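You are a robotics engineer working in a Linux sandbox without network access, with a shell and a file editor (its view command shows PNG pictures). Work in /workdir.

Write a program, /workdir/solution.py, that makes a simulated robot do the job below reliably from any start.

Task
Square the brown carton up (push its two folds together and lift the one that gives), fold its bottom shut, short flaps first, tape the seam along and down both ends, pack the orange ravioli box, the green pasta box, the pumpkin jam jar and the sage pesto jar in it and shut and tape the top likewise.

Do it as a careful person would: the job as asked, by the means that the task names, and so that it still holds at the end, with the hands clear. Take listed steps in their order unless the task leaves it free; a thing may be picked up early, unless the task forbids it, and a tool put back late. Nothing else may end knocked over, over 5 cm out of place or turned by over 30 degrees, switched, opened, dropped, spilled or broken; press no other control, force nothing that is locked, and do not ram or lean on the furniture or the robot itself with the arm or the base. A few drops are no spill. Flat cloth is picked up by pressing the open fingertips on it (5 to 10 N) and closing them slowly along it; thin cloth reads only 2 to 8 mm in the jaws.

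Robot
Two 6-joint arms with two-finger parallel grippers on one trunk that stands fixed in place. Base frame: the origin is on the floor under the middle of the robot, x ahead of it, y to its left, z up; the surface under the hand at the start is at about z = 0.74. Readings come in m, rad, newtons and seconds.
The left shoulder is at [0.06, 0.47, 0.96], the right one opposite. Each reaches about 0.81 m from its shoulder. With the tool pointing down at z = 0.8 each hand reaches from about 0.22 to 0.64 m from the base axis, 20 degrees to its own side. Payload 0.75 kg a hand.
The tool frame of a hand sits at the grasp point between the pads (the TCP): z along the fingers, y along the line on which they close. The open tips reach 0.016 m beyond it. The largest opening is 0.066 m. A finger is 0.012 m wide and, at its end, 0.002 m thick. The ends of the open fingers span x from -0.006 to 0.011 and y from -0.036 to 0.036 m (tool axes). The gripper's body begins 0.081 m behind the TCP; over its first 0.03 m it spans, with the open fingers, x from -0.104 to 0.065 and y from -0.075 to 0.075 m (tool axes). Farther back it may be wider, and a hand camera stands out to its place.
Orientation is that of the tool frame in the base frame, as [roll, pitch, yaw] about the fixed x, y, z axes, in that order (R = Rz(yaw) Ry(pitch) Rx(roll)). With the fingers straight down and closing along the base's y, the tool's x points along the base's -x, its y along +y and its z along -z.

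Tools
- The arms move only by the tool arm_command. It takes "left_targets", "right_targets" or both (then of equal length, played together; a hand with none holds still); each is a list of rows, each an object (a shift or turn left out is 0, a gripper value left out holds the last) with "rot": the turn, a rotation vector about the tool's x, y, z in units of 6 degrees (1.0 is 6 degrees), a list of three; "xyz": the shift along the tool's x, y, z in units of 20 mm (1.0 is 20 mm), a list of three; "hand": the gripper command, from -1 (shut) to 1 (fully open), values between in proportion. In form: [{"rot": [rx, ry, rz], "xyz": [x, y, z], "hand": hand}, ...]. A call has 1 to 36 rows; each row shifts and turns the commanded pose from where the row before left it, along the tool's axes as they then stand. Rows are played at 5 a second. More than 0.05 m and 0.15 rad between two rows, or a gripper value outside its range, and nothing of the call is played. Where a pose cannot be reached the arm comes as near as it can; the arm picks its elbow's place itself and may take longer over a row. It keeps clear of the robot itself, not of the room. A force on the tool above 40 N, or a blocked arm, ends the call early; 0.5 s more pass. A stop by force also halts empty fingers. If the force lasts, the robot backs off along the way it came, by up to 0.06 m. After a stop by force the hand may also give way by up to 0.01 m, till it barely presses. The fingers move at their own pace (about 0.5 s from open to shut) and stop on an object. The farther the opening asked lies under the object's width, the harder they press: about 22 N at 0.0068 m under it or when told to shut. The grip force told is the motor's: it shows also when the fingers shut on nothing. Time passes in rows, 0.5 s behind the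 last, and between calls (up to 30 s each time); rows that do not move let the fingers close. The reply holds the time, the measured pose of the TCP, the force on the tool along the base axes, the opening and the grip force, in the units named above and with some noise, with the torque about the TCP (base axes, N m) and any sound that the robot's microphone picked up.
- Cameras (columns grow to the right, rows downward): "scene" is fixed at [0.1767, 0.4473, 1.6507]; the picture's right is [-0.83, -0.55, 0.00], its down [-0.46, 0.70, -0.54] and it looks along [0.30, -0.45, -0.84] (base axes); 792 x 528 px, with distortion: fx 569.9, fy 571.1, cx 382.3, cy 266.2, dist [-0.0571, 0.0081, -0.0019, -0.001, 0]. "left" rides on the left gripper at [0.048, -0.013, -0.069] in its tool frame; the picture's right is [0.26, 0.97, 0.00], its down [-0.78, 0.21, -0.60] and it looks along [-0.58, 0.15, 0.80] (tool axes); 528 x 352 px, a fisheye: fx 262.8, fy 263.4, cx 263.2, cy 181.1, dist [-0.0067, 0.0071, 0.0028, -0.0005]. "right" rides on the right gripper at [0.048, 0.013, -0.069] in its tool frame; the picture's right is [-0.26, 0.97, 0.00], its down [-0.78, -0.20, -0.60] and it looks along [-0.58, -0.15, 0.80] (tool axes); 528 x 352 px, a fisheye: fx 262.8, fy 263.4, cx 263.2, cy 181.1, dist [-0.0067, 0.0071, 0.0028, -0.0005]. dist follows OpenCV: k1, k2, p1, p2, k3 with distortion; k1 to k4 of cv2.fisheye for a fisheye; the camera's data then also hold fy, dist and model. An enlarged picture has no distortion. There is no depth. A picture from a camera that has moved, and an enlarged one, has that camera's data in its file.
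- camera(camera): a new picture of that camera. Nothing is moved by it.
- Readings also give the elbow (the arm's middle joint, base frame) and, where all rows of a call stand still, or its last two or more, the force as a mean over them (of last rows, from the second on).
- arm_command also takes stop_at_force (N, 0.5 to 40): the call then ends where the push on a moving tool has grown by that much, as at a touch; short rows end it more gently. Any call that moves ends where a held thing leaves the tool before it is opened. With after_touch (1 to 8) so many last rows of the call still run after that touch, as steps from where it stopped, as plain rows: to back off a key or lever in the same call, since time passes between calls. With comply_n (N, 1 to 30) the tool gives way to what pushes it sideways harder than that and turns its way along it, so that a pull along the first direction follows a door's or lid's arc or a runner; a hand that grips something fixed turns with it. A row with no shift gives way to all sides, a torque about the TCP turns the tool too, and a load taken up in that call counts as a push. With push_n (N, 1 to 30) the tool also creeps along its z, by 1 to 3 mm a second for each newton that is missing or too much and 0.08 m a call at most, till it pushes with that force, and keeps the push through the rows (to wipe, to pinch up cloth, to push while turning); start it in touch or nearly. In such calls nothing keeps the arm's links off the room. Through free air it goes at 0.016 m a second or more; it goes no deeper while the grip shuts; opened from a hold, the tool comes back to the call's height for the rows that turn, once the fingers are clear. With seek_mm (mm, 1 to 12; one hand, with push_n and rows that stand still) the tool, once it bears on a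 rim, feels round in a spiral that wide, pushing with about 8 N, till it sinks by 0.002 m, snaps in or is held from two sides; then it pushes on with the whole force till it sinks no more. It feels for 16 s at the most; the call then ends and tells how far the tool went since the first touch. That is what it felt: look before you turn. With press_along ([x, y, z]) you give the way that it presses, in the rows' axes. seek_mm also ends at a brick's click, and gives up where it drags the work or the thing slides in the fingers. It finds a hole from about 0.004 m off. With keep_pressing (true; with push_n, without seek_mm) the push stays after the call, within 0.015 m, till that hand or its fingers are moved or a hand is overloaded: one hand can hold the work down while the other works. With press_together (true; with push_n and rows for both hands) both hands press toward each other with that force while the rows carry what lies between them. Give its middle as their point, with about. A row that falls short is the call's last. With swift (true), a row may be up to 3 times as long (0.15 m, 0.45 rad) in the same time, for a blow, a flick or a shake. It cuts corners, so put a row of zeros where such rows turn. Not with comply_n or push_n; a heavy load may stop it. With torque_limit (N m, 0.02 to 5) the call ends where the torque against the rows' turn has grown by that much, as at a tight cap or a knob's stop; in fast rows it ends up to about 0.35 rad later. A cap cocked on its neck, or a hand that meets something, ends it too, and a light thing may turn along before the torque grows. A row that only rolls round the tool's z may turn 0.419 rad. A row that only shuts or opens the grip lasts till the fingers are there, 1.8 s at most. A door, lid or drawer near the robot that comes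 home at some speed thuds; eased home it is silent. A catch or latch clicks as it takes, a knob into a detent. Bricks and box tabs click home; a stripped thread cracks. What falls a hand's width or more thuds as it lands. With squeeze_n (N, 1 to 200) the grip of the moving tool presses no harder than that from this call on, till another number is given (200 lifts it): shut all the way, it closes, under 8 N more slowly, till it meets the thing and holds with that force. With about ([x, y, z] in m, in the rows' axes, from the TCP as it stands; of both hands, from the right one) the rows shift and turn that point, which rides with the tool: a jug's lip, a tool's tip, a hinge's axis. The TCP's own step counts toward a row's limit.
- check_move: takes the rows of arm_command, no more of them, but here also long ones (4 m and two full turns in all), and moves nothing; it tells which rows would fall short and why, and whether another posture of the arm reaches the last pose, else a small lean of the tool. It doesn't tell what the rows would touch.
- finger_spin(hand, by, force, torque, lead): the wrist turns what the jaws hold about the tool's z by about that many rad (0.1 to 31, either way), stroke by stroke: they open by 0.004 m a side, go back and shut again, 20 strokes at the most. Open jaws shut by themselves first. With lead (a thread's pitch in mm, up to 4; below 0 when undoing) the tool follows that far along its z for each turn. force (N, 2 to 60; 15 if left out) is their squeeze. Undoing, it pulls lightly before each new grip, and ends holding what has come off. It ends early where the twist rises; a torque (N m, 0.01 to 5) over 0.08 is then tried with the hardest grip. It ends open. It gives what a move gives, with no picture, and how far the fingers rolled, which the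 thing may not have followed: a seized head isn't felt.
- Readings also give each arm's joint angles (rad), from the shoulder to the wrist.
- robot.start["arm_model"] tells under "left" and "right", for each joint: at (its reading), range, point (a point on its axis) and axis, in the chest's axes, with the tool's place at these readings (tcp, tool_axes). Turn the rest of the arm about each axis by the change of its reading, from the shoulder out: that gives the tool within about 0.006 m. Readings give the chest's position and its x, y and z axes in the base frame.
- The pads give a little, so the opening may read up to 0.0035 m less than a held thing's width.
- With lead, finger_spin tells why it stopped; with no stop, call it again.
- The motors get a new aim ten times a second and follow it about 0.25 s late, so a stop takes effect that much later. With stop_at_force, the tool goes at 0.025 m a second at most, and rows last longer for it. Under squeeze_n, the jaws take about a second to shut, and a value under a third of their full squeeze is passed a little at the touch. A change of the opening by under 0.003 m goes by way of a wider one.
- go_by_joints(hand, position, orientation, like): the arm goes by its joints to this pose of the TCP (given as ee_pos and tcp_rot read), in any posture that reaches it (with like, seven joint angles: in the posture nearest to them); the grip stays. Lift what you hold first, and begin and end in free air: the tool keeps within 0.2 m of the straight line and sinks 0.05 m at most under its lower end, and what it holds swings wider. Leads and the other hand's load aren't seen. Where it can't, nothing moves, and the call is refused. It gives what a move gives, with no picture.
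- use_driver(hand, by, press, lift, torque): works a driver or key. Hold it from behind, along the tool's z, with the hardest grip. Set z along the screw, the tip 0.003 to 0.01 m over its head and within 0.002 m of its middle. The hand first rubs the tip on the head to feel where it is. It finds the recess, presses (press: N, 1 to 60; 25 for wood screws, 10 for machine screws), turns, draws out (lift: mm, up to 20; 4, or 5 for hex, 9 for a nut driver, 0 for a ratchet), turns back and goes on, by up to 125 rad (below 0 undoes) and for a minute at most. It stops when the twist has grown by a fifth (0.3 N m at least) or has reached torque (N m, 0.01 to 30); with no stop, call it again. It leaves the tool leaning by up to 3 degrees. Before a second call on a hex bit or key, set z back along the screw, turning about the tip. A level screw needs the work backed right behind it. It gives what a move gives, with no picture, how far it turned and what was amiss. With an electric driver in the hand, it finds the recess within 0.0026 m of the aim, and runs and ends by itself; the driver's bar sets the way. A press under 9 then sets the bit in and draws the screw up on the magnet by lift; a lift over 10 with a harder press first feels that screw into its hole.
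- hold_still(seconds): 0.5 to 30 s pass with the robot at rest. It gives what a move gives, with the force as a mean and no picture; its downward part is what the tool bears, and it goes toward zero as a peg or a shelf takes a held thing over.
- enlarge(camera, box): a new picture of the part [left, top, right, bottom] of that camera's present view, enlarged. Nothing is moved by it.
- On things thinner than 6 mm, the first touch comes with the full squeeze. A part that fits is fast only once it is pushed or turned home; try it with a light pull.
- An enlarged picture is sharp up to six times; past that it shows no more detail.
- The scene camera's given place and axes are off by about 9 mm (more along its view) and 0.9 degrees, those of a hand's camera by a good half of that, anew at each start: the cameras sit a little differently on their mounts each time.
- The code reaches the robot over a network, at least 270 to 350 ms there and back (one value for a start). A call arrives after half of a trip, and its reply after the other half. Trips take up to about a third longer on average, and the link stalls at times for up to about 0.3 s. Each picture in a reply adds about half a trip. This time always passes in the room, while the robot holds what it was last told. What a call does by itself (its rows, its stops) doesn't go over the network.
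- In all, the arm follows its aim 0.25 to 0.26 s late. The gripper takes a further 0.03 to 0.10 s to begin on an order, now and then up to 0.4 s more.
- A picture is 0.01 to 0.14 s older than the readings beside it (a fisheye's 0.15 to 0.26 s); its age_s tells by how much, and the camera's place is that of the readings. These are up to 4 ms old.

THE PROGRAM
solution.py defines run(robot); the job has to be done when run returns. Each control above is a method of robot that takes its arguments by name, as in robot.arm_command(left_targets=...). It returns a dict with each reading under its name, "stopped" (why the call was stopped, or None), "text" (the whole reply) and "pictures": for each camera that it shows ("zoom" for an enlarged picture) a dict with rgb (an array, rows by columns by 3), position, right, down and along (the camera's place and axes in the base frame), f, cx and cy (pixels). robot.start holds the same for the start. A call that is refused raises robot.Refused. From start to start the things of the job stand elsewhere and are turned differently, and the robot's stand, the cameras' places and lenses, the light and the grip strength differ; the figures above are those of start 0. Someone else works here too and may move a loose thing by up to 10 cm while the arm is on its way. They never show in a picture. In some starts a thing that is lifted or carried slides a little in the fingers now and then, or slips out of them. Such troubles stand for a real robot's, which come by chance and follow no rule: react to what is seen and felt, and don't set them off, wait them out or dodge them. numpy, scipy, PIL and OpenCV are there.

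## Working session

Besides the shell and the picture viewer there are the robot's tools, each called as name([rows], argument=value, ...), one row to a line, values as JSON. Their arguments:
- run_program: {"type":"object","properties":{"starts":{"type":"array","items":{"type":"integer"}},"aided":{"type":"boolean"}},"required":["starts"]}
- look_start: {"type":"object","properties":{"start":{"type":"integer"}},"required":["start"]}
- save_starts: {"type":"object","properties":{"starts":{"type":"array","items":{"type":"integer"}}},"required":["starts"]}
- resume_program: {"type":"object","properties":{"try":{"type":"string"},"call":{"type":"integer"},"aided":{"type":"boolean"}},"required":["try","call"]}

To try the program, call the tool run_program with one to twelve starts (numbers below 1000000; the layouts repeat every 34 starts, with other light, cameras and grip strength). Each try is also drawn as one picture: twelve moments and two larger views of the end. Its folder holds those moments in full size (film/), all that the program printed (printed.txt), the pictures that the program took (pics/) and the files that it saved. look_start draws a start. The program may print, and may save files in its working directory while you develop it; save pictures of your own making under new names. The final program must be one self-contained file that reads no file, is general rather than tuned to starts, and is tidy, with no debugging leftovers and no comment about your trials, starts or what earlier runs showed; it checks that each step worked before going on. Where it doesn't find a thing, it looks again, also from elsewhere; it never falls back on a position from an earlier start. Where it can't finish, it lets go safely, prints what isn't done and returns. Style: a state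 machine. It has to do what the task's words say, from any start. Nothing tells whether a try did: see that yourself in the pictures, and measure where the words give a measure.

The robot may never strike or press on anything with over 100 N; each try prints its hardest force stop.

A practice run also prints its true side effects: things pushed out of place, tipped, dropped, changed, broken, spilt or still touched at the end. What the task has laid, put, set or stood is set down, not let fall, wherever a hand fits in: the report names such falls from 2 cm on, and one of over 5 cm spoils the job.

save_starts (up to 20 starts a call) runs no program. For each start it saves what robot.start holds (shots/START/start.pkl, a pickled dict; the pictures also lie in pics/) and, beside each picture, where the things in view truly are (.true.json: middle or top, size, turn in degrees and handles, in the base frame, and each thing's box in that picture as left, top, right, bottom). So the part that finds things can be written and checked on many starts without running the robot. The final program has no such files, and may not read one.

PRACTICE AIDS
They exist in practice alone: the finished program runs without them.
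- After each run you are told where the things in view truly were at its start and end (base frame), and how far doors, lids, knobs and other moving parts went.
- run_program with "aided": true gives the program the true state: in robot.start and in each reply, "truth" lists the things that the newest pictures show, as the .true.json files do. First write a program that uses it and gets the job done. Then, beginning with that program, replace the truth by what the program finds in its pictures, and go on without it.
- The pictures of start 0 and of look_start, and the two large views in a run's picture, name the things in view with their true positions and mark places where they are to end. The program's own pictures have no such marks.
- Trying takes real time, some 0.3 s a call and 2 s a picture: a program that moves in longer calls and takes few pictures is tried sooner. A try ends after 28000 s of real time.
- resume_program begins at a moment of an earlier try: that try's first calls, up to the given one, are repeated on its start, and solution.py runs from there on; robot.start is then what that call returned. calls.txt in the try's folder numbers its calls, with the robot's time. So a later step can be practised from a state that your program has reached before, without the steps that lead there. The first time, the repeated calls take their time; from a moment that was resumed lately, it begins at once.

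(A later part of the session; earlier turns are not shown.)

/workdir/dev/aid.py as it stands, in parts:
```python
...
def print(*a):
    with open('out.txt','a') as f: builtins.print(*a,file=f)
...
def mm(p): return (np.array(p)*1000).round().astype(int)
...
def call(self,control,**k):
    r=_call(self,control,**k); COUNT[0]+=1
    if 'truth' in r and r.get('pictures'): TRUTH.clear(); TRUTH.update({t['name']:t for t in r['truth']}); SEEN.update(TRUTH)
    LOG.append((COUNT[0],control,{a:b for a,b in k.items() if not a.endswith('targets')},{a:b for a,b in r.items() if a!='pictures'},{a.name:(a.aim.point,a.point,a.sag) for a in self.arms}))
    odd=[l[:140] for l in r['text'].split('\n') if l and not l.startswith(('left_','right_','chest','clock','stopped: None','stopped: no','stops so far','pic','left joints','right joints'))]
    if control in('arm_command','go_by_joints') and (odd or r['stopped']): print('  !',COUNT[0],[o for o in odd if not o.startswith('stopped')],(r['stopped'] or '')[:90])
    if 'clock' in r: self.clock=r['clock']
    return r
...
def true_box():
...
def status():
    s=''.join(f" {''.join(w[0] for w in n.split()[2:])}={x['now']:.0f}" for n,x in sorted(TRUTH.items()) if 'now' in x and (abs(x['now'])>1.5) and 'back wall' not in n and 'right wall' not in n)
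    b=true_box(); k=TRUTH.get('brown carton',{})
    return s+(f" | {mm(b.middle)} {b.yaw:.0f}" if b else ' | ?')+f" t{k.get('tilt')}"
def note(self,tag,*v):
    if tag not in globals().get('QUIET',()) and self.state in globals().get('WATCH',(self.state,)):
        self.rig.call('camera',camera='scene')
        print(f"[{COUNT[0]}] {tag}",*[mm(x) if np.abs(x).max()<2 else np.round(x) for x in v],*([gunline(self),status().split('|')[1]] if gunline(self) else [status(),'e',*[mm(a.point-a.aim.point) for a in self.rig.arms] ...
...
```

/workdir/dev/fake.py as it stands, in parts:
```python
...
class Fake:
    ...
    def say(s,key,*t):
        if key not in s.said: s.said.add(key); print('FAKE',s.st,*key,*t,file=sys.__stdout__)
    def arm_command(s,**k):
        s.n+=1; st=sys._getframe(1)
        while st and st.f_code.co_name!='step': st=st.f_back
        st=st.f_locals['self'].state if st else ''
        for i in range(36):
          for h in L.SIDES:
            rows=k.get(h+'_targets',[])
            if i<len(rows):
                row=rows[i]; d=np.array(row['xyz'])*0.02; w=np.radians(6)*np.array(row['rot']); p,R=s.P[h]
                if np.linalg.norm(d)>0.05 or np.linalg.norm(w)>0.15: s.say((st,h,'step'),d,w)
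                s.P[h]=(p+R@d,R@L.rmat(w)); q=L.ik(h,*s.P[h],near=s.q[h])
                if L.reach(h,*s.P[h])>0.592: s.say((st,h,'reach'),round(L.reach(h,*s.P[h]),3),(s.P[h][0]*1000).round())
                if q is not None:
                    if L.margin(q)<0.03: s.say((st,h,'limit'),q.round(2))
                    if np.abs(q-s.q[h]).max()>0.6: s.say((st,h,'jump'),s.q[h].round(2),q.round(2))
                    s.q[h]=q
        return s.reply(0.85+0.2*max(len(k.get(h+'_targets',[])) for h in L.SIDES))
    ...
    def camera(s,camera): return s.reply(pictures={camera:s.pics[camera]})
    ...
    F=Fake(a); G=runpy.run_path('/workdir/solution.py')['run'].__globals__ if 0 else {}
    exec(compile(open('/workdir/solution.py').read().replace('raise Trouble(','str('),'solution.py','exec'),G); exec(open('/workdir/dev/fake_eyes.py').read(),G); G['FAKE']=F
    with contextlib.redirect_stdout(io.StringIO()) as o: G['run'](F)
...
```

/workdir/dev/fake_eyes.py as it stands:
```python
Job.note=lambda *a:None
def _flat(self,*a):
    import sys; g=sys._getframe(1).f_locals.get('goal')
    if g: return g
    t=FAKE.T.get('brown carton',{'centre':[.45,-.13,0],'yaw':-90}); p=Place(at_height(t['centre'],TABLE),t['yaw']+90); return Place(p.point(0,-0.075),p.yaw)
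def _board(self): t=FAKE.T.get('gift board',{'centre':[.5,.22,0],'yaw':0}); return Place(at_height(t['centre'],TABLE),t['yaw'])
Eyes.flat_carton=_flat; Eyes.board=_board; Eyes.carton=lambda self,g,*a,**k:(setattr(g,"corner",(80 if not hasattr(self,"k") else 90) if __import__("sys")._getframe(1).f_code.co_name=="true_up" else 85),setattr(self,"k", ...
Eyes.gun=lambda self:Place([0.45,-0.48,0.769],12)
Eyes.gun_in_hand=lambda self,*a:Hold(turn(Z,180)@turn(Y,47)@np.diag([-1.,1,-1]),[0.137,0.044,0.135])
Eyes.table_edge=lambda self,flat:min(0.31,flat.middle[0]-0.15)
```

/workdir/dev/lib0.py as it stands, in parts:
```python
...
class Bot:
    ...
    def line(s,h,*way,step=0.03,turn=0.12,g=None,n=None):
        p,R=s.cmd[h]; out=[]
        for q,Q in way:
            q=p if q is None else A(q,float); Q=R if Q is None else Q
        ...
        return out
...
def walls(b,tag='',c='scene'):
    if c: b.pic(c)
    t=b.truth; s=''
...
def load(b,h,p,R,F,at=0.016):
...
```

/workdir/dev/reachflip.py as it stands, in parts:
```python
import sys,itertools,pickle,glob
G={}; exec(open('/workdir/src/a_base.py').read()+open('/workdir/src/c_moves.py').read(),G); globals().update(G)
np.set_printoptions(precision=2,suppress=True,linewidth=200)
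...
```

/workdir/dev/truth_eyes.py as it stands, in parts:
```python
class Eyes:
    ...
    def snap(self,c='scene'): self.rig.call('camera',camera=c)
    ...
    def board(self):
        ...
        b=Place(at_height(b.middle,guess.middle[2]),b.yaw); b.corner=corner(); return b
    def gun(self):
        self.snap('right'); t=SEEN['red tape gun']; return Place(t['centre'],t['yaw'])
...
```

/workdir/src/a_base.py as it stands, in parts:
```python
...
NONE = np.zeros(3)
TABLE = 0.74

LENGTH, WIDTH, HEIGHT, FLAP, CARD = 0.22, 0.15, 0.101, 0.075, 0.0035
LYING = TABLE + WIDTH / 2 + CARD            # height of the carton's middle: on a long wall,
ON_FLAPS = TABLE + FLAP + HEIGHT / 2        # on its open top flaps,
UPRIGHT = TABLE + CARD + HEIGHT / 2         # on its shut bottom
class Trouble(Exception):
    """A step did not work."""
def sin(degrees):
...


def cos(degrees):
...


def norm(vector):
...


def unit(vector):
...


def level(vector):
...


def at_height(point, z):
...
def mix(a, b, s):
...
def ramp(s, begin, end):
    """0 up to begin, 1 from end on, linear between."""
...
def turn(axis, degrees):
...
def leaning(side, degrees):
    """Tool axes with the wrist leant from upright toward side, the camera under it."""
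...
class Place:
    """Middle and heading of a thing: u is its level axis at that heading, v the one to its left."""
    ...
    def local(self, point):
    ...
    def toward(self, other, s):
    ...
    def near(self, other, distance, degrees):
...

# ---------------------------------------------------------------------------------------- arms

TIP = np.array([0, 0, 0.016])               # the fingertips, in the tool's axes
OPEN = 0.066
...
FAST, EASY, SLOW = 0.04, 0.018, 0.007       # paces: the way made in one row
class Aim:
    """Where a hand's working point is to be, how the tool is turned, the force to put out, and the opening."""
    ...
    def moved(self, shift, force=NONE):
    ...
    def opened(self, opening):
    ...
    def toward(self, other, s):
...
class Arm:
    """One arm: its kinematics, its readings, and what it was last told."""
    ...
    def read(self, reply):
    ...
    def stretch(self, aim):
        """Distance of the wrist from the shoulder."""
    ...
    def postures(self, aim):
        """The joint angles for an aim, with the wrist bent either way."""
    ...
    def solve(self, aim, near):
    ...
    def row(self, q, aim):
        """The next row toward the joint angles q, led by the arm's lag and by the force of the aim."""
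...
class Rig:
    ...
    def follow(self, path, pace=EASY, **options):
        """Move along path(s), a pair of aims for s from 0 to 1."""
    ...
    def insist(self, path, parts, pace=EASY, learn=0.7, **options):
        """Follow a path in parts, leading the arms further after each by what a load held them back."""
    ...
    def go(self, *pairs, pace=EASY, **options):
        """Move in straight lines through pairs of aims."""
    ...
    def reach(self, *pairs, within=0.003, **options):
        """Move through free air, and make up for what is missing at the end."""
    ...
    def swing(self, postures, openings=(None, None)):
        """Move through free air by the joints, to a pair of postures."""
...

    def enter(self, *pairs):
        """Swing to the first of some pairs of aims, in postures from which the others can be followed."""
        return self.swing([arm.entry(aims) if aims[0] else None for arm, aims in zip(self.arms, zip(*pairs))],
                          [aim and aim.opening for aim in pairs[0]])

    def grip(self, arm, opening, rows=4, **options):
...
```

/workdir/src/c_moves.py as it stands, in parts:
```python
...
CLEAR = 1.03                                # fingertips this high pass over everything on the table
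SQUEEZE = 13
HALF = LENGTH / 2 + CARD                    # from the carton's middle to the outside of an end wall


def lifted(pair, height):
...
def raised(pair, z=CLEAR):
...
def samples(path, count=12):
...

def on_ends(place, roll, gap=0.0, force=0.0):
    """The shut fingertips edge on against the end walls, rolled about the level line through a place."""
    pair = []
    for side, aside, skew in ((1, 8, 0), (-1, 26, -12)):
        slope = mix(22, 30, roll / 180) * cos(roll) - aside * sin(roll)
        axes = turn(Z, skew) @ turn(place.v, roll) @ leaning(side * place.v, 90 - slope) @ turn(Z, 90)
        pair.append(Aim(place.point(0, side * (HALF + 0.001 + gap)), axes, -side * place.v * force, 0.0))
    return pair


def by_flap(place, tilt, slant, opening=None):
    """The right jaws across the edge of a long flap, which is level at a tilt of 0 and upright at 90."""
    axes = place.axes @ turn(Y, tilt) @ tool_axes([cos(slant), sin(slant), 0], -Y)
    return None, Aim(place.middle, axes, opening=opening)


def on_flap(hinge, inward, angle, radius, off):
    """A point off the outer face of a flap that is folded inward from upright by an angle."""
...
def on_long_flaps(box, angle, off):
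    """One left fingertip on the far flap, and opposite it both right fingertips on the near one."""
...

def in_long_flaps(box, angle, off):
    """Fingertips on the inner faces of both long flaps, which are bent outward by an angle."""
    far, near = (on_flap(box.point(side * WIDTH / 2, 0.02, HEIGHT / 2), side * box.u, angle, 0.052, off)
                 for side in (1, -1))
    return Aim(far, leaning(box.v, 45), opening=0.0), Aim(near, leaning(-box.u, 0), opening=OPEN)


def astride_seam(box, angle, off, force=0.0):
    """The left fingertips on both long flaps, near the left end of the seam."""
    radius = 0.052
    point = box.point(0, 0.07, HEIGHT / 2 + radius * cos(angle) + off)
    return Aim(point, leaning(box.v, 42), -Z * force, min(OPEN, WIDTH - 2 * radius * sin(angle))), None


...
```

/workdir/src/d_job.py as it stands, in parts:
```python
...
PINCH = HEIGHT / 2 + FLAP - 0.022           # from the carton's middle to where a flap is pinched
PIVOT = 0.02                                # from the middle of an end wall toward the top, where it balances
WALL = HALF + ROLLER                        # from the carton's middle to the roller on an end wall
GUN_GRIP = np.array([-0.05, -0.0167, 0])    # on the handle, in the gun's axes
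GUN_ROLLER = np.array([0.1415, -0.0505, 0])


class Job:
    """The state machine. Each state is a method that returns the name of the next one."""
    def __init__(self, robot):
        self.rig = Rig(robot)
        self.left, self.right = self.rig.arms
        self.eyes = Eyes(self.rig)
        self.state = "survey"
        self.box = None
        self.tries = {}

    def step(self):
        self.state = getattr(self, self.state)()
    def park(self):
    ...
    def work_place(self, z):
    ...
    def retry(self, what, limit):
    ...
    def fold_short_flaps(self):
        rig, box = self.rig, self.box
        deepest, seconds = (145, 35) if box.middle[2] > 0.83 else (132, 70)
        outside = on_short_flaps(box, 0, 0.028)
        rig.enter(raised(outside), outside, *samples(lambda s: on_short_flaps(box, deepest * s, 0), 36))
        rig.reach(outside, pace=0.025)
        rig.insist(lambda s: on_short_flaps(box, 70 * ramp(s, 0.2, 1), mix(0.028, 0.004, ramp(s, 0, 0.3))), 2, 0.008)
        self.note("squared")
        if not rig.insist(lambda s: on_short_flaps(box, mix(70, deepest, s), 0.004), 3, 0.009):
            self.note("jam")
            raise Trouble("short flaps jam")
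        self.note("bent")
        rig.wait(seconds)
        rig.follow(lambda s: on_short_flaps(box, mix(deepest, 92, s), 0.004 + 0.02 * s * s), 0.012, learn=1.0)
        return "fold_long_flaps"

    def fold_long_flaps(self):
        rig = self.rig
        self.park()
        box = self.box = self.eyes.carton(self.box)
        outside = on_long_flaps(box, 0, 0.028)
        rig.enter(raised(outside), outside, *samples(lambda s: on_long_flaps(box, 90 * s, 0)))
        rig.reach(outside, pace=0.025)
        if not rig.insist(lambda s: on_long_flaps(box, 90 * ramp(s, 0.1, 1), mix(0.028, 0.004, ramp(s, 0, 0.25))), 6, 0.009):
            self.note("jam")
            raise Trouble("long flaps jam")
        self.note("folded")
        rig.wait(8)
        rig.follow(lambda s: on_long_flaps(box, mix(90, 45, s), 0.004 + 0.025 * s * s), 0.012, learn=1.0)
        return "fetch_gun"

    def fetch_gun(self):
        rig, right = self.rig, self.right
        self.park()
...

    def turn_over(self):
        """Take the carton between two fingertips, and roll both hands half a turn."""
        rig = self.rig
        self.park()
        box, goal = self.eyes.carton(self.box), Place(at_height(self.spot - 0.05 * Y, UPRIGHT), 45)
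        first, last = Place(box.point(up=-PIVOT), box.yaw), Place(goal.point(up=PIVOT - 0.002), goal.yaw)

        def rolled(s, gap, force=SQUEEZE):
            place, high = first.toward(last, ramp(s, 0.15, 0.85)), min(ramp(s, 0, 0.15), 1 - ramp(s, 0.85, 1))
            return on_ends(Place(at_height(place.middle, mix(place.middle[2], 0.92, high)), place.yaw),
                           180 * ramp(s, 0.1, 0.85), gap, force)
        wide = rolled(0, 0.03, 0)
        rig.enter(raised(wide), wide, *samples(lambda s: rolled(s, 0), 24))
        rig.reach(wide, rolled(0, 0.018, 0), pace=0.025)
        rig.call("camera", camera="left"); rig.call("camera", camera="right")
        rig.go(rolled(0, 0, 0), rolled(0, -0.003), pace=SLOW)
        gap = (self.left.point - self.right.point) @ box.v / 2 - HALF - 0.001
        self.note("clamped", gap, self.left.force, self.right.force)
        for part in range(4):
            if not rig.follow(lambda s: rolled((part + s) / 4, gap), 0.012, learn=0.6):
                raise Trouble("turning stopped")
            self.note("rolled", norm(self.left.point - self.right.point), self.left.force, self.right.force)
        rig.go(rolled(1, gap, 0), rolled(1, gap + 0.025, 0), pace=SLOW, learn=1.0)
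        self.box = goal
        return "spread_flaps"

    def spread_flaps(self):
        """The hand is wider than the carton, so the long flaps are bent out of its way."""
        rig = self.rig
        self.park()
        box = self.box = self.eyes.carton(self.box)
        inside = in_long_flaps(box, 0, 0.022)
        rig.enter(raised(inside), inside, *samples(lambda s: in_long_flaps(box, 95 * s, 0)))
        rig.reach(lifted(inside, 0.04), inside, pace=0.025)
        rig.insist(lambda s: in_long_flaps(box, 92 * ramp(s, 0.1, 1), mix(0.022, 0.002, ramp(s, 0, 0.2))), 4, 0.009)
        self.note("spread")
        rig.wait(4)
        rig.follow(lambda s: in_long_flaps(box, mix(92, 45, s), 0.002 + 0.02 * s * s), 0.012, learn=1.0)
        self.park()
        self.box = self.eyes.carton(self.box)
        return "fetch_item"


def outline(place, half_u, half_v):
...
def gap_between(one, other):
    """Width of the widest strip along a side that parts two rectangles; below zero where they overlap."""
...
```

```bash
cd /workdir && python3 - <<'E'
import re
p='src/c_moves.py'; s=open(p).read()
old=s[s.index('def on_ends('):s.index('def by_flap(')]
new='''def on_ends(box, gap=0.0, force=0.0):
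    """The open fingertips of both hands against the end walls."""
    return [Aim(box.point(0, side * (HALF + 0.004 + gap), 0.018), leaning(side * box.v, 31), -side * box.v * force, OPEN)
            for side in (1, -1)]


def on_pivots(place, roll, gap=0.0, force=0.0):
    """The shut fingertips edge on against the end walls, rolled about the level line through a place."""
    pair = []
    for side, first, last in ((1, 22, 31), (-1, 26, 36)):
        slope = mix(first, last, roll / 180) * cos(roll) - side * 8 * sin(roll)
        axes = turn(place.v, -roll) @ leaning(side * place.v, 90 - slope) @ turn(Z, -90)
        pair.append(Aim(place.point(0, side * (HALF + 0.001 + gap)), axes, -side * place.v * force, 0.0))
    return pair


'''
s=s.replace(old,new)
s+='''

def hand_corners(aim):
    """The outermost points of the gripper's rail, its motor and its camera."""
    corners = [[x, y, -0.091] for x in (-0.022, 0.022) for y in (-0.075, 0.075)]
    corners += [[x, y, -0.1] for x in (-0.112, 0.065) for y in (-0.021, 0.021)]
    return aim.point + np.array(corners) @ aim.axes.T


def on_good(good, side, lean, sideways=0.0):
    """The open jaws across a good, the wrist leant toward a side that is square to the closing line."""
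    axes = leaning(side, lean) @ turn(X, sideways)
    point = at_height(good.middle, good.middle[2] + good.size[2] / 2 - GRIP_DEPTH - 0.004 * sin(lean) - 0.02 * sin(abs(sideways)))
    return Aim(point + level(axes[:, 2]) * 0.008, axes, opening=OPEN)


def in_carton(box, good, across, along, lean):
    """The right hand with a good just over the carton's floor, the wrist leant away from the nearer end wall."""
    axes = turn(box.u, np.copysign(lean, along)) @ leaning(-box.u, PACKING_LEAN)
    height = (good.size[2] - GRIP_DEPTH) * cos(lean) + good.size[1] / 2 * sin(lean)
    return Aim(at_height(box.point(across, along), TABLE + 2 * CARD + height + 0.001), axes)
'''
s=s.replace("SQUEEZE = 13\n","SQUEEZE = 13\nGRIP_DEPTH = 0.019                          # from the top of a good down to the fingertips\nPACKING_LEAN = 5\n")
open(p,'w').write(s)

p='src/a_base.py'; s=open(p).read()
s=s.replace('''# ---------------------------------------------------------------------------------------- arms
''','''class Good(Place):
    """A thing to be packed, of a size along its own axes."""

    def __init__(self, name, middle, yaw):
        super().__init__(middle, yaw)
        self.name, self.round = name, "jar" in name
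        self.size = np.array([0.05, 0.05, 0.048] if self.round else [0.11, 0.052, 0.04])


# ---------------------------------------------------------------------------------------- arms
''')
s=s.replace('''    def enter(self, *pairs):''','''    def only(self, arm, aim):
        return [aim if other is arm else None for other in self.arms]

    def enter(self, *pairs):''')
open(p,'w').write(s)

p='src/d_job.py'; s=open(p).read()
s=s.replace('PIVOT = 0.02  ','PIVOT = 0.026 ')
s=s.replace('''GUN_ROLLER = np.array([0.1415, -0.0505, 0])
''','''GUN_ROLLER = np.array([0.1415, -0.0505, 0])
BERTHS = {"orange ravioli box": (-0.004, 0.066, 22), "green pasta box": (-0.004, -0.066, 22),     # across, along, lean
          "pumpkin jam jar": (0.03, 0, 0), "sage pesto jar": (-0.035, 0, 0)}
''')
s=s.replace("        self.tries = {}\n","        self.tries = {}\n        self.packed = []\n")
old=s[s.index('    def turn_over('):s.index('    def spread_flaps(')]
new='''    def slide(self, goal):
        """Take the carton between both hands, and bring it to a goal."""
        rig = self.rig
        self.park()
        box = self.box = self.eyes.carton(self.box)
        if box.near(goal, 0.012, 5):
            return
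        wide = on_ends(box, 0.03)
        rig.enter(raised(wide), wide, *samples(lambda s: on_ends(box.toward(goal, s))))
        rig.reach(wide, on_ends(box, 0.018), pace=0.025)
        rig.go(on_ends(box), on_ends(box, -0.003, 10), pace=SLOW)
        gap = (self.left.point - self.right.point) @ box.v / 2 - HALF - 0.004
        self.note("clamped", gap)

        def carried(s):
            place = box.toward(goal, ramp(s, 0.1, 0.9))
            return on_ends(Place(place.point(up=0.012 * min(ramp(s, 0, 0.1), 1 - ramp(s, 0.9, 1))), place.yaw), gap, 10)
        if not rig.insist(carried, 3, 0.01, learn=0.6):
            raise Trouble("sliding stopped")
        self.note("slid")
        rig.go(on_ends(goal, gap), on_ends(goal, gap + 0.025), pace=SLOW, learn=1.0)
        self.park()
        self.box = self.eyes.carton(goal)

    def turn_over(self):
        """Take the carton between two fingertips, and roll both hands half a turn."""
        rig = self.rig
        goal = choose_packing_place(self.gun, self.board, self.edge)
        self.slide(Place(at_height(goal.middle, ON_FLAPS), goal.yaw))
        box = self.box
        first, last = Place(box.point(up=-PIVOT), box.yaw), Place(goal.point(up=PIVOT - 0.002), goal.yaw)

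        def rolled(s, gap, force=SQUEEZE):
            place, high = first.toward(last, ramp(s, 0.15, 0.85)), min(ramp(s, 0, 0.15), 1 - ramp(s, 0.85, 1))
            return on_pivots(Place(at_height(place.middle, mix(place.middle[2], 0.91, high)), place.yaw),
                             180 * ramp(s, 0.1, 0.87), gap, force)
        wide = rolled(0, 0.03, 0)
        rig.enter(raised(wide), wide, *samples(lambda s: rolled(s, 0), 24))
        if not rig.reach(wide, rolled(0, 0.018, 0), pace=0.025):
            raise Trouble("no way to the carton's ends")
        rig.go(rolled(0, 0, 0), rolled(0, -0.003), pace=SLOW)
        gap = (self.left.point - self.right.point) @ box.v / 2 - HALF - 0.001
        self.note("clamped", gap, self.left.force, self.right.force)
        for part in range(4):
            if not rig.follow(lambda s: rolled((part + s) / 4, gap), 0.012, learn=0.6):
                raise Trouble("turning stopped")
            self.note("rolled", norm(self.left.point - self.right.point))
        rig.go(rolled(1, gap, 0), rolled(1, gap + 0.025, 0), pace=SLOW, learn=1.0)
        self.box = goal
        return "spread_flaps"

'''
s=s.replace(old,new)
s=s.replace("in_long_flaps(box, 92 * ramp(s, 0.1, 1)","in_long_flaps(box, 100 * ramp(s, 0.1, 1)").replace("in_long_flaps(box, mix(92, 45, s)","in_long_flaps(box, mix(100, 50, s)")
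s=s.replace('''        return "fetch_item"

''','''        return "next_good"

    # Packing

    def next_good(self):
        waiting = [name for name in BERTHS if name not in self.packed]
        if not waiting:
            self.slide(self.work_place(UPRIGHT))
            return "fold_short_flaps"
        self.park()
        self.box = self.eyes.carton(self.box)
        self.goods = self.eyes.goods(waiting)
        self.good = self.goods[waiting[0]]
        self.retry(waiting[0], 7)
        return "pack" if packing_grasp(self.right, self.good, self.box)[0] < 0.03 else "bring_near"

    def pick(self, arm, choose):
        """Grip the good that is due, looking at it on the way down; the grasp, or None if it was missed."""
        rig, grasp = self.rig, choose(self.good)
        rig.enter(rig.only(arm, raised([grasp.moved(-0.1 * grasp.axes[:, 2])], 0.99)[0]), rig.only(arm, grasp))
        for back in (0.1, 0.045):
            rig.reach(rig.only(arm, grasp.moved(-back * grasp.axes[:, 2])), pace=0.025)
            self.good = self.eyes.good(self.good, arm)
            grasp = choose(self.good)
        rig.reach(rig.only(arm, grasp.moved(-0.03 * grasp.axes[:, 2])), within=0.002)
        rig.go(rig.only(arm, grasp), pace=SLOW)
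        rig.grip(arm, 0.0, 5)
        self.note("gripped", arm.opening)
        if abs(arm.opening - self.good.size[1]) > 0.007:
            rig.grip(arm, OPEN)
            return None
        return grasp.opened(None)

    def bring_near(self):
        """The left hand sets the good down where the right one gets at it."""
        rig, left = self.rig, self.left
        grasp = self.pick(left, lambda good: fetching_grasp(left, good))
        if grasp:
            others = [good for name, good in self.goods.items() if name != self.good.name]
            goal, release = choose_relay(rig, self.good, grasp, others, self.box, self.board, self.edge)
            self.note("relay", goal.middle, goal.yaw)
            if rig.go((grasp.moved(0.075 * Z), None), (release.moved(0.08 * Z), None), learn=1.0):
                rig.reach((release.moved(0.02 * Z), None))
                rig.go((release.moved(-0.002 * Z), None), pace=0.004)
            rig.grip(left, OPEN)
            rig.go((left.aim.moved(-0.05 * left.aim.axes[:, 2]), None), learn=1.0)
        return "next_good"

    def pack(self):
        rig, right = self.rig, self.right
        grasp = self.pick(right, lambda good: packing_grasp(right, good, self.box)[1])
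        if not grasp:
            return "next_good"
        berth = in_carton(self.box, self.good, *BERTHS[self.good.name])
        entry = berth.moved(-self.box.v * self.box.local(berth.point - 0.09 * berth.axes[:, 2])[1])
        above = raised([entry], 0.99)[0]
        if rig.go((None, raised([grasp], 0.99)[0]), learn=1.0) and rig.swing((None, right.solve(above, right.planned))):
            rig.reach((None, above.moved(-0.03 * Z)))
            rig.call("camera", camera="right")
            rig.go((None, entry.moved(0.015 * Z)), (None, berth.moved(0.008 * Z)), (None, berth), pace=0.01)
            self.note("in")
            self.packed.append(self.good.name)
        rig.grip(right, OPEN)
        rig.go((None, berth.moved(-0.04 * berth.axes[:, 2])), (None, entry.moved(0.07 * Z)), pace=0.01, learn=1.0)
        self.note("out")
        return "next_good"

''')
s+='''

def choose_packing_place(gun, board, edge):
    """Where to fill the carton: square to both hands, and far enough right to leave room beside it."""
    def cost(place):
        carton = outline(place, WIDTH / 2 + CARD, HALF)
        return (norm(level(place.middle - [0.385, -0.215, 0])) + 5 * max(0, edge + 0.075 - place.middle[0])
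                + 10 * max(0, 0.035 - gap_between(carton, outline(gun, 0.154, 0.063)))
                + 10 * max(0, 0.03 - gap_between(carton, outline(board, 0.1, 0.15))))
    return min((Place([x, y, UPRIGHT], 8) for x in np.arange(0.365, 0.43, 0.01) for y in np.arange(-0.235, -0.12, 0.01)),
               key=cost)


def crowding(aim, box):
    """How far a hand comes into the room that the open carton needs."""
    inside = [WIDTH / 2 + FLAP + 0.02, HALF + 0.025] - np.abs(box.local(hand_corners(aim))[:, :2])
    return max(0, inside.min(axis=1).max())


def grip_sides(arm, good):
    """The level directions to which the hand's camera may point when it grips a good."""
    if good.round:
        return [turn(Z, yaw) @ unit(level(arm.shoulder - good.middle)) for yaw in (0, 30, -30)]
    return [good.u, -good.u]


def packing_grasp(arm, good, box):
    """What speaks against the right hand's taking a good as it stands, and the best grasp."""
    def cost(aim):
        roll = abs(arm.postures(aim)[0][5])
        return 10 * max(0, arm.stretch(aim) - 0.6) + 2 * crowding(aim, box) + 0.003 * roll + max(0, roll - 2.6)
    best = min((on_good(good, side, PACKING_LEAN) for side in grip_sides(arm, good)), key=cost)
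    return cost(best), best


def fetching_grasp(arm, good):
    """The left hand's grasp: as upright as its reach allows."""
    def cost(option):
        side, lean, sideways = option
        aim = on_good(good, *option)
        return (max(0, arm.stretch(aim) - 0.58) + 0.00005 * lean + 0.0008 * abs(sideways) + 0.00004 * sideways ** 2
                - 0.002 * side @ unit(arm.shoulder - good.middle))
    return on_good(good, *min(((side, lean, sideways) for side in grip_sides(arm, good) for lean in range(0, 41, 5)
                               for sideways in range(-24, 25, 4)), key=cost))


def choose_relay(rig, good, grasp, others, box, board, edge):
    """A free place for a good that both hands reach, and the left hand's aim for setting it down there."""
    def option(x, y, spin):
        on_board = np.all(np.abs(board.local([x, y, 0])[:2]) < [0.1, 0.15])
        goal = Good(good.name, [x, y, TABLE + BOARD * on_board + good.size[2] / 2], good.yaw + spin)
        return goal, Aim(goal.middle + turn(Z, spin) @ (grasp.point - good.middle), turn(Z, spin) @ grasp.axes)

    def cost(candidate):
        goal, release = candidate
        corners = outline(goal, *good.size[:2] / 2)
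        clear_of_rim = max(gap_between(corners, outline(board, 0.1, 0.15)),
                           ([0.1, 0.15] - np.abs(board.local(corners)[:, :2])).min())
        nearest = min([gap_between(corners, outline(other, *other.size[:2] / 2)) for other in others] + [1])
        return (3 * max(0, rig.right.stretch(on_good(goal, -Y, 0)) - 0.575) + packing_grasp(rig.right, goal, box)[0]
                + 4 * max(0, rig.left.stretch(release) - 0.58) + 4 * crowding(release, box)
                + 0.8 * max(0, 0.012 - clear_of_rim) + 6 * max(0, 0.035 - nearest)
                + 6 * max(0, edge + 0.04 - goal.middle[0]) + 0.05 * abs(goal.middle[0] - 0.36)
                + 0.02 * max(0, abs(rig.left.postures(release)[0][5]) - 1.2))
    return min((option(x, y, spin) for x in np.arange(0.28, 0.43, 0.02) for y in np.arange(-0.03, 0.11, 0.02)
                for spin in range(-90, 91, 30)), key=cost)
'''
s=s.replace('''        outside = on_long_flaps(box, 0, 0.028)
        rig.enter(raised(outside), outside, *samples(lambda s: on_long_flaps(box, 90 * s, 0)))
        rig.reach(outside, pace=0.025)
''','''        outside = on_long_flaps(box, 0, 0.028)
        if self.packed:
            under = on_long_flaps(box, -75, 0.02)
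            wide = [aim.moved(side * 0.04 * box.u) for aim, side in zip(under, (1, -1))]
            rig.enter(raised(wide), wide, under, *samples(lambda s: on_long_flaps(box, 90 * s, 0)))
            rig.reach(wide, pace=0.025)
            rig.go(under, pace=0.009)
            rig.insist(lambda s: on_long_flaps(box, -75 * (1 - s), 0.02), 2, 0.009)
            self.note("raised")
        else:
            rig.enter(raised(outside), outside, *samples(lambda s: on_long_flaps(box, 90 * s, 0)))
            rig.reach(outside, pace=0.025)
''')
s=s.replace("(132, 70)","(128, 90)")
open(p,'w').write(s)
p='src/a_base.py'; s=open(p).read()
s=s.replace("TABLE = 0.74\n","TABLE = 0.74\nBOARD = 0.008                               # the gift board's thickness\n")
open(p,'w').write(s)
p='dev/truth_eyes.py'; s=open(p).read()
s=s.replace('''    def gun(self):''','''    def goods(self,names):
        self.snap(); return {n:Good(n,SEEN[n]['centre'],SEEN[n]['yaw']) for n in names}
    def good(self,g,arm):
        self.snap(arm.name); return Good(g.name,SEEN[g.name]['centre'],SEEN[g.name]['yaw'])
    def gun(self):''')
open(p,'w').write(s)
p='dev/aid.py'; s=open(p).read()
s=s.replace('''    b=true_box(); k=''','''    b=true_box()
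    if b: s+=''.join(f" {n[:2]}{mm(b.local(x['centre']))}t{x.get('tilt',0):.0f}" for n,x in TRUTH.items() if n in BERTHS and norm(b.local(x['centre'])[:2])<0.13)
    k=''')
open(p,'w').write(s)
open('dev/fake_eyes.py','a').write('''
def _goods(self,names):
    import sys; L=sys._getframe(1).f_locals['self']; G={n:Good(n,FAKE.T[n]['centre'],FAKE.T[n]['yaw']) for n in names}
    G.update({n:g for n,g in RELAID.items() if n in names}); return G
RELAID={}; _cr=choose_relay
def choose_relay(*a):
    g,r=_cr(*a); RELAID[g.name]=g; return g,r
Eyes.goods=_goods; Eyes.good=lambda self,g,arm:g
''')
E
grep -n "self.edge\|self.board" src/d_job.py | head -3; ./mk -t -r 045 turn_over -s fetch_gun && time timeout 100 python3 dev/fake.py -r; cat tmp/out.txt | tail -22 | cut -c1-80
```

```text
42:        self.board = self.eyes.board()
44:        self.edge = self.eyes.table_edge(self.flat)
45:        self.spot = choose_spot(self.flat, self.board, self.edge)
resume runs/045_start30 call 213
== bring_near done [8698] 17928s  | ? tNone
== next_good done [8700] 17934s  | ? tNone
== bring_near done [8708] 17949s  | ? tNone
== next_good done [8710] 17955s  | ? tNone
== bring_near done [8718] 17970s  | ? tNone
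== next_good done [8720] 17976s  | ? tNone
== bring_near done [8728] 17991s  | ? tNone
== next_good done [8730] 17997s  | ? tNone
== bring_near done [8738] 18012s  | ? tNone
== next_good done [8740] 18018s  | ? tNone
== bring_near done [8748] 18033s  | ? tNone
== next_good done [8750] 18039s  | ? tNone
== bring_near done [8758] 18054s  | ? tNone
== next_good done [8760] 18060s  | ? tNone
== bring_near done [8768] 18075s  | ? tNone
== next_good done [8770] 18082s  | ? tNone
== bring_near done [8778] 18097s  | ? tNone
== next_good done [8780] 18103s  | ? tNone
== bring_near done [8788] 18118s  | ? tNone
== next_good done [8790] 18124s  | ? tNone
== bring_near done [8798] 18139s  | ? tNone
== next_good done [8800] 18145s  | ? tNone
real	1m40.009s
user	1m38.786s
sys	0m0.271s
```

```bash
cd /workdir && cat > dev/relay.py <<'E'
import sys,glob,json,time
G={}; exec(''.join(open(f'/workdir/src/{f}.py').read() for f in('a_base','c_moves','d_job')),G); globals().update(G)
class R: left,right=Arm('left'),Arm('right')
mm=lambda p:(np.array(p)*1000).round().astype(int)
for st in map(int,sys.argv[1:]):
    T={}
    for f in sorted(glob.glob(f'/workdir/shots/{st}/pics/*.true.json')): T.update({t['name']:t for t in json.load(open(f))['things']})
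    if 'gift board' not in T or 'brown carton' not in T: continue
    board=Place(at_height(T['gift board']['centre'],TABLE),T['gift board']['yaw']); t=T['brown carton']; p=Place(at_height(t['centre'],TABLE),t['yaw']+90); flat=Place(p.point(0,-0.075),p.yaw)
    gun=Place(flat.point(0,-0.3),flat.yaw); edge=min(0.31,flat.middle[0]-0.15); box=choose_packing_place(gun,board,edge)
    goods={n:Good(n,T[n]['centre'],T[n]['yaw']) for n in BERTHS}; s=f'{st} box{mm(box.middle[:2])} e{edge:.2f}'; t0=time.time()
    for n in BERTHS:
        g=goods.pop(n)
        if packing_grasp(R.right,g,box)[0]<0.03: s+=' |direct'; continue
        a=fetching_grasp(R.left,g); goal,rel=choose_relay(R,g,a,list(goods.values()),box,board,edge); c,b=packing_grasp(R.right,goal,box)
        s+=f' |l{np.degrees(np.arccos(-a.axes[2,2])):.0f} {mm(goal.middle[:2])} c{c:.2f} L{R.left.stretch(rel):.2f},{crowding(rel,box)*1000:.0f}'
    print(s,f'{time.time()-t0:.0f}s')
E
timeout 300 python3 dev/relay.py 30 0 1 17 19 24 28 10
```

```text
30 box[ 385 -215] e0.26 |l0 [340  30] c0.00 L0.52,0 |l0 [340  30] c0.00 L0.52,0 |l0 [360  10] c0.00 L0.55,0 |l0 [360  10] c0.00 L0.55,0 4s
0 box[ 385 -215] e0.31 |l0 [360  10] c0.00 L0.55,0 |l0 [360  10] c0.00 L0.55,0 |l0 [360  10] c0.00 L0.55,0 |l0 [360  10] c0.00 L0.55,0 3s
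1 box[ 385 -215] e0.21 |l40 [280  50] c0.00 L0.37,0 |l0 [280  50] c0.00 L0.47,0 |l0 [280  50] c0.00 L0.47,0 |direct 3s
24 box[ 385 -215] e0.31 |l0 [360  10] c0.00 L0.55,0 |l5 [360  10] c0.00 L0.54,0 |l35 [360  10] c0.00 L0.43,0 |l15 [360  10] c0.00 L0.50,0 3s
28 box[ 385 -215] e0.25 |l0 [300 -10] c0.00 L0.54,0 |l0 [300 -10] c0.00 L0.54,0 |l0 [300  50] c0.00 L0.48,0 |l0 [300  50] c0.00 L0.48,0 3s
10 box[ 385 -215] e0.15 |direct |l0 [280 -10] c0.00 L0.53,1 |l0 [280 -10] c0.00 L0.53,0 |l0 [280 -10] c0.00 L0.53,0 3s
```

```bash
cd /workdir && cat > tmp/t.py <<'E'
import sys,glob,json,time,pickle
G={}; exec(''.join(open(f'/workdir/src/{f}.py').read() for f in('a_base','c_moves','d_job')),G); globals().update(G)
L=pickle.load(open('runs/045_start30/log.pkl','rb')); m=pickle.loads([s for s in L['snap'] if s[1]=='turn_over'][0][2])['job']
P=lambda k:Place(m[k]['middle'],m[k]['yaw'])
print([(k,m[k]['middle'].round(3),m[k]['yaw']) for k in('gun','board','flat','box')],m['edge'],choose_packing_place(P('gun'),P('board'),m['edge']).middle)
for d in sorted(glob.glob('runs/0*')):
    t=open(d+'/printed.txt').read() if glob.glob(d+'/printed.txt') else ''
    if glob.glob(d+'/log.pkl'):
        try: S=pickle.load(open(d+'/log.pkl','rb'))['log']
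        except Exception as e: continue
        g=[x for e in S if isinstance(e,tuple) and len(e)==5 for x in e[3].get('truth',[]) if x['name']=='red tape gun']
        if g: print(d,g[0]['centre'],g[0]['yaw'])
E
python3 tmp/t.py | tail -22; ls runs/045_start30; cat dev/lay.py | head -30
```

```text
runs/036_start14 [0.453, -0.438, 0.769] 9.0
runs/036_start24 [0.464, -0.515, 0.769] 13.0
runs/036_start30 [0.419, -0.542, 0.769] -20.0
runs/037_start0 [0.445, -0.49, 0.769] 0.0
runs/037_start14 [0.453, -0.438, 0.769] 9.0
runs/037_start24 [0.464, -0.515, 0.769] 13.0
runs/037_start30 [0.419, -0.542, 0.769] -20.0
runs/038_start14 [0.453, -0.438, 0.769] 9.0
runs/039_start14 [0.453, -0.438, 0.769] 9.0
runs/039_start23 [0.326, -0.602, 0.769] 9.0
runs/039_start24 [0.464, -0.515, 0.769] 13.0
runs/039_start30 [0.419, -0.542, 0.769] -20.0
runs/040_start14 [0.453, -0.438, 0.769] 9.0
runs/040_start23 [0.326, -0.602, 0.769] 9.0
runs/040_start24 [0.464, -0.515, 0.769] 13.0
runs/040_start30 [0.419, -0.542, 0.769] -20.0
runs/041_start30 [0.419, -0.542, 0.769] -20.0
runs/042_start30 [0.419, -0.542, 0.769] -20.0
runs/043_start30 [0.409, -0.534, 0.99] -5.0
runs/044_start30 [0.207, 0.04, 0.985] -47.0
runs/045_start30 [0.419, -0.542, 0.769] -20.0
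runs/046_start30 [0.425, -0.523, 0.769] -4.0
calls.txt
film
film.png
log.pkl
out.txt
pics
printed.txt
solution.py
import sys,json,glob,pickle; sys.path.insert(0,'dev')
from lib0 import *
def truth(s):
    T={}
    for f in glob.glob(f'shots/{s}/pics/*.true.json'):
        d=json.load(open(f))
        for t in (d if isinstance(d,list) else d.get('things',d)): T[t['name']]=t
    return T
if __name__=='__main__':
    tiles=[]
    for s in range(34):
        st=pickle.load(open(f'shots/{s}/start.pkl','rb')); c=st['pictures']['scene']; T=truth(s); k=200
        xs=0.95-np.arange(190)/k; ys=0.6-np.arange(270)/k; P=np.stack(np.broadcast_arrays(xs[:,None],ys[None],0.74),-1).reshape(-1,3)
        uv=project(c,P).reshape(190,270,2).astype('f4'); im=cv2.remap(c['rgb'],uv[...,0],uv[...,1],1)
        px=lambda p:(int((0.6-p[1])*k),int((0.95-p[0])*k))
        for n,t in T.items():
            if 'size' in t and 'centre' in t:
                R=rot(Z,t['yaw']); a,b=t['size'][:2]; cc=A(t['centre'])
                if n=='brown carton': cc=cc+R[:,0]*0.075; a,b=0.37,0.255
                cv2.polylines(im,[A([px(cc+R@[i*a/2,j*b/2,0]) for i,j in((1,1),(1,-1),(-1,-1),(-1,1))])],1,(0,255,255) if 'carton' in n else (255,0,255))
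        cv2.circle(im,px([0.35,0]),3,(255,0,0),-1); cv2.circle(im,px(SH['left']),int(.65*k),(0,255,0)); cv2.putText(im,str(s),(2,14),0,.5,(255,255,0),2); tiles.append(im)
    tiles+=[tiles[0]*0]*2
    cv2.imwrite('tmp/a.png',np.vstack([np.hstack(tiles[i:i+6]) for i in range(0,36,6)])[:,:,::-1])
```

```bash
cd /workdir && python3 tmp/t.py | head -1; head -c 900 runs/046_start30/out.txt; cat > tmp/t2.py <<'E'
import re
s=open('/workdir/dev/fake.py').read()
s=s.replace('''.replace('raise Trouble(','str(')''','''.replace('raise Trouble(f"no succ','raise  Trouble(f"no succ').replace('raise Trouble(','str(')''')
open('/workdir/dev/fake.py','w').write(s)
E
python3 tmp/t2.py; cat >> dev/fake_eyes.py <<'E'
if 'V' in __import__('os').environ:
    def choose_relay(*a):
        g,r=_cr(*a); RELAID[g.name]=g; FAKE.say((g.name,),g.middle,g.yaw,packing_grasp(a[0].right,g,a[4])[0],a[4].middle); return g,r
E
V=1 timeout 100 python3 dev/fake.py -r
```

```text
[('gun', array([ 0.419, -0.542,  0.769]), -20.0), ('board', array([0.411, 0.208, 0.74 ]), 70.0), ('flat', array([ 0.39 , -0.154,  0.74 ]), -18.0), ('box', array([ 0.378, -0.136,  0.865]), 44.45778483505367)] 0.26306053223969406 [ 0.385 -0.215  0.794]
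   carton [ 379 -130  866] 44 off [1 6 1] -1  bbf=90 fbf=90 lbf=90 lw=89 rbf=90 | [ 379 -130  866] 44 t90
  ! 219 ["left hand out of reach, approached as far as the arm can: row 7 (row 7: the arm would meet the robot's body; short by 0.016 m and 0.0 rad)"] 
  ! 222 ["left hand out of reach, approached as far as the arm can: row 1 (row 1: the arm would meet the robot's body; short by 0.012 m and 0.017 rad)"] 
[223] clamped 27 [-0. -1.  4.] [12.  1. -4.]  bbf=90 fbf=90 lbf=90 lw=89 rbf=90 | [ 379 -130  866] 44 t90 e [0 0 0] [0 0 0]
[225] rolled 260 [-0. -2.  4.] [-1. -0.  4.]  bbf=90 btf=2 fbf=90 lbf=90 lw=89 rbf=90 | [ 379 -130  866] 44 t90 e [ 6 -3 -1] [-12  13   9]
[227] rolled 253 [-1. 11.  3.] [ 9.  1. -7.]  bbf=90 fbf=90 lbf=90 lw=89 rbf=90 | [ 379 -130  866] 44 t90 e [ 3 -4 -7] [-24  13  -2]
[229] rolled 252 [-1. -5. -6.] [-10.  -0.   1.]  bbf=90 fbf=90 lbf=90 lw=89 rbf=90 | [ 386 -FAKE 30 left flip 12 [ 0.89  0.36  1.58 -1.7  -0.5   3.07]
FAKE 30 turn_over left limit [ 0.89  0.36  1.58 -1.71 -0.49  3.04]
FAKE 30 left flip 22 [ 0.23 -0.48  2.01 -0.    1.61  0.23]
FAKE 30 spread_flaps left limit [ 0.92  1.19  0.7   1.71  0.17 -1.96]
FAKE -r done 252 s 104 calls TROUBLE no success with: orange ravioli box
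```

```bash
cd /workdir && python3 - <<'E'
p='dev/fake.py'; s=open(p).read()
s=s.replace("                if np.linalg.norm(d)>0.05","                if 'hand' in row: s.r[h+'_grip_width']=max(0.051,(row['hand']+1)*0.033)\n                if np.linalg.norm(d)>0.05")
open(p,'w').write(s)
p='src/c_moves.py'; s=open(p).read()
old=s[s.index('def in_long_flaps('):s.index('def astride_seam(')]
s=s.replace(old,'''def in_long_flaps(box, angle, off):
    """The shut fingers inside the long flaps, bent outward by an angle: the left at the near one."""
    near, far = (on_flap(box.point(side * WIDTH / 2, 0, HEIGHT / 2), side * box.u, angle, 0.056, off) for side in (-1, 1))
    return (Aim(near, leaning(box.v, mix(42, 50, ramp(angle, 20, 80))), opening=0.0),
            Aim(far, leaning(-box.v, 25), opening=0.0))


''')
open(p,'w').write(s)
p='src/d_job.py'; s=open(p).read()
s=s.replace("rig.enter(raised(wide), wide, *samples(lambda s: rolled(s, 0), 24))","rig.enter(raised(rolled(0, 0.07, 0), 0.9), wide, *samples(lambda s: rolled(s, 0), 24))")
open(p,'w').write(s)
E
./mk -t -r 045 turn_over -s fetch_gun && V=1 timeout 100 python3 dev/fake.py -r
```

```text
resume runs/045_start30 call 213
FAKE 30 left flip 12 [ 0.84  0.5   1.86 -1.07 -0.63  2.3 ]
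FAKE 30 left flip 22 [ 0.23 -0.48  2.01 -0.    1.61  0.23]
FAKE 30 orange ravioli box [0.34 0.03 0.76] 70.0 0.000520352540593394 [ 0.385 -0.215  0.794]
FAKE 30 green pasta box [0.34 0.03 0.76] 70.0 0.000520352540593394 [ 0.385 -0.215  0.794]
FAKE 30 pumpkin jam jar [0.36  0.01  0.764] 100.0 1.3322676295501879e-18 [ 0.385 -0.215  0.794]
FAKE 30 sage pesto jar [0.36  0.01  0.764] 70.0 1.3322676295501879e-18 [ 0.385 -0.215  0.794]
FAKE -r done 537 s 192 calls == fold_long_flaps done [416] 537s  bbf=90 fbf=90 lbf=90 lw=
```

resume_program(try="runs/045_start30", call=213, aided=true)

```text
start 30: the program ran to its end; ended at 1074 s after 284 calls; force stops 1, the hardest at 40 N; side effects: pc carton back top is still touched; pc carton front top is still touched; picture: runs/047_start30/film.png
truly, at the start (base frame, m): brown carton middle [0.455, -0.104, 0.742], turned -124.0 degrees; orange ravioli box middle [0.312, 0.244, 0.768], turned 70.0 degrees; brown carton inside top [0.418, -0.079, 0.818], turned -124.0 degrees; green pasta box middle [0.402, 0.211, 0.768], turned 70.0 degrees; pumpkin jam jar middle [0.484, 0.131, 0.772], turned 70.0 degrees; sage pesto jar middle [0.517, 0.221, 0.772], turned 70.0 degrees; gift board middle [0.411, 0.208, 0.744], turned 70.0 degrees; brown carton back bottom flap middle [0.298, -0.18, 0.751], turned to 0.0 degrees (shut 90.0, open 0.0); brown carton front bottom flap middle [0.381, -0.055, 0.742], turned to 0.0 degrees (shut 90.0, open 0.0); brown carton left bottom flap middle [0.404, -0.028, 0.748], turned to 0.0 degrees (shut 90.0, open 0.0); brown carton right bottom flap middle [0.282, -0.211, 0.744], turned to -0.0 degrees (shut 90.0, open 0.0); brown carton back wall middle [0.372, -0.229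, 0.751], turned to 178.0 degrees (shut 90.0, open 0.0); brown carton left wall middle [0.474, -0.075, 0.748], turned to 2.0 degrees (shut 90.0, open 0.0); brown carton right wall middle [0.352, -0.258, 0.744], turned to 2.0 degrees (shut 90.0, open 0.0); brown carton back top flap middle [0.446, -0.278, 0.751], turned to 0.0 degrees (shut 90.0, open 0.0); brown carton front top flap middle [0.529, -0.153, 0.742], turned to 0.0 degrees (shut 90.0, open 0.0)
truly, at the end (base frame, m): brown carton middle [0.472, -0.076, 0.793], turned -48.0 degrees; pumpkin jam jar middle [0.437, -0.105, 0.768], turned 85.0 degrees; sage pesto jar middle [0.387, -0.146, 0.767], turned 54.0 degrees; brown carton back top flap middle [0.362, -0.175, 0.881], turned to 7.4 degrees (shut 90.0, open 0.0); brown carton front top flap middle [0.466, -0.081, 0.88], turned to 12.6 degrees (shut 90.0, open 0.0); brown carton left top flap middle [0.366, -0.071, 0.847], turned to 78.9 degrees (shut 90.0, open 0.0); brown carton back wall middle [0.358, -0.178, 0.792], turned to 90.4 degrees (shut 90.0, open 0.0); brown carton right top flap middle [0.465, -0.183, 0.849], turned to 75.7 degrees (shut 90.0, open 0.0); brown carton left wall middle [0.341, -0.043, 0.792], turned to 89.6 degrees (shut 90.0, open 0.0); brown carton front bottom flap middle [0.444, -0.101, 0.742], turned to 90.0 degrees (shut 90.0, open 0.0); brown carton right wall middle [0.489, -0.211, 0.792], turned to 89.6 degrees (shut 90.0, open 0.0); gift board middle [0.411, 0.208, 0.744], turned 70.0 degrees; carton leaflet middle [0.75, -0.205, 0.873], turned -96.0 degrees; red tape gun middle [0.425, -0.523, 0.769], turned -4.0 degrees
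truly, parts that move: brown carton back bottom flap turns from 90 (shut) to 0 (open) degrees: 0 at the start, 0 to 90.3 on the way, 90 at the end; brown carton front bottom flap turns from 90 (shut) to 0 (open) degrees: 0 at the start, 0 to 90.2 on the way, 90 at the end; brown carton left bottom flap turns from 90 (shut) to 0 (open) degrees: 0 at the start, 0 to 90 on the way, 89.7 at the end; brown carton right bottom flap turns from 90 (shut) to 0 (open) degrees: -0 at the start, -0 to 90 on the way, 89.7 at the end; brown carton back wall turns from 90 (shut) to 0 (open) degrees: 178 at the start, 90.4 to 178 on the way, 90.4 at the end; brown carton left wall turns from 90 (shut) to 0 (open) degrees: 2 at the start, 2 to 89.6 on the way, 89.6 at the end; brown carton right wall turns from 90 (shut) to 0 (open) degrees: 2 at the start, 2 to 89.6 on the way, 89.6 at the end; brown carton back top flap turns from 90 (shut) to 0 (open) degrees: 0 at the start, -108 to 10 on the way, 7.4 at the end
```

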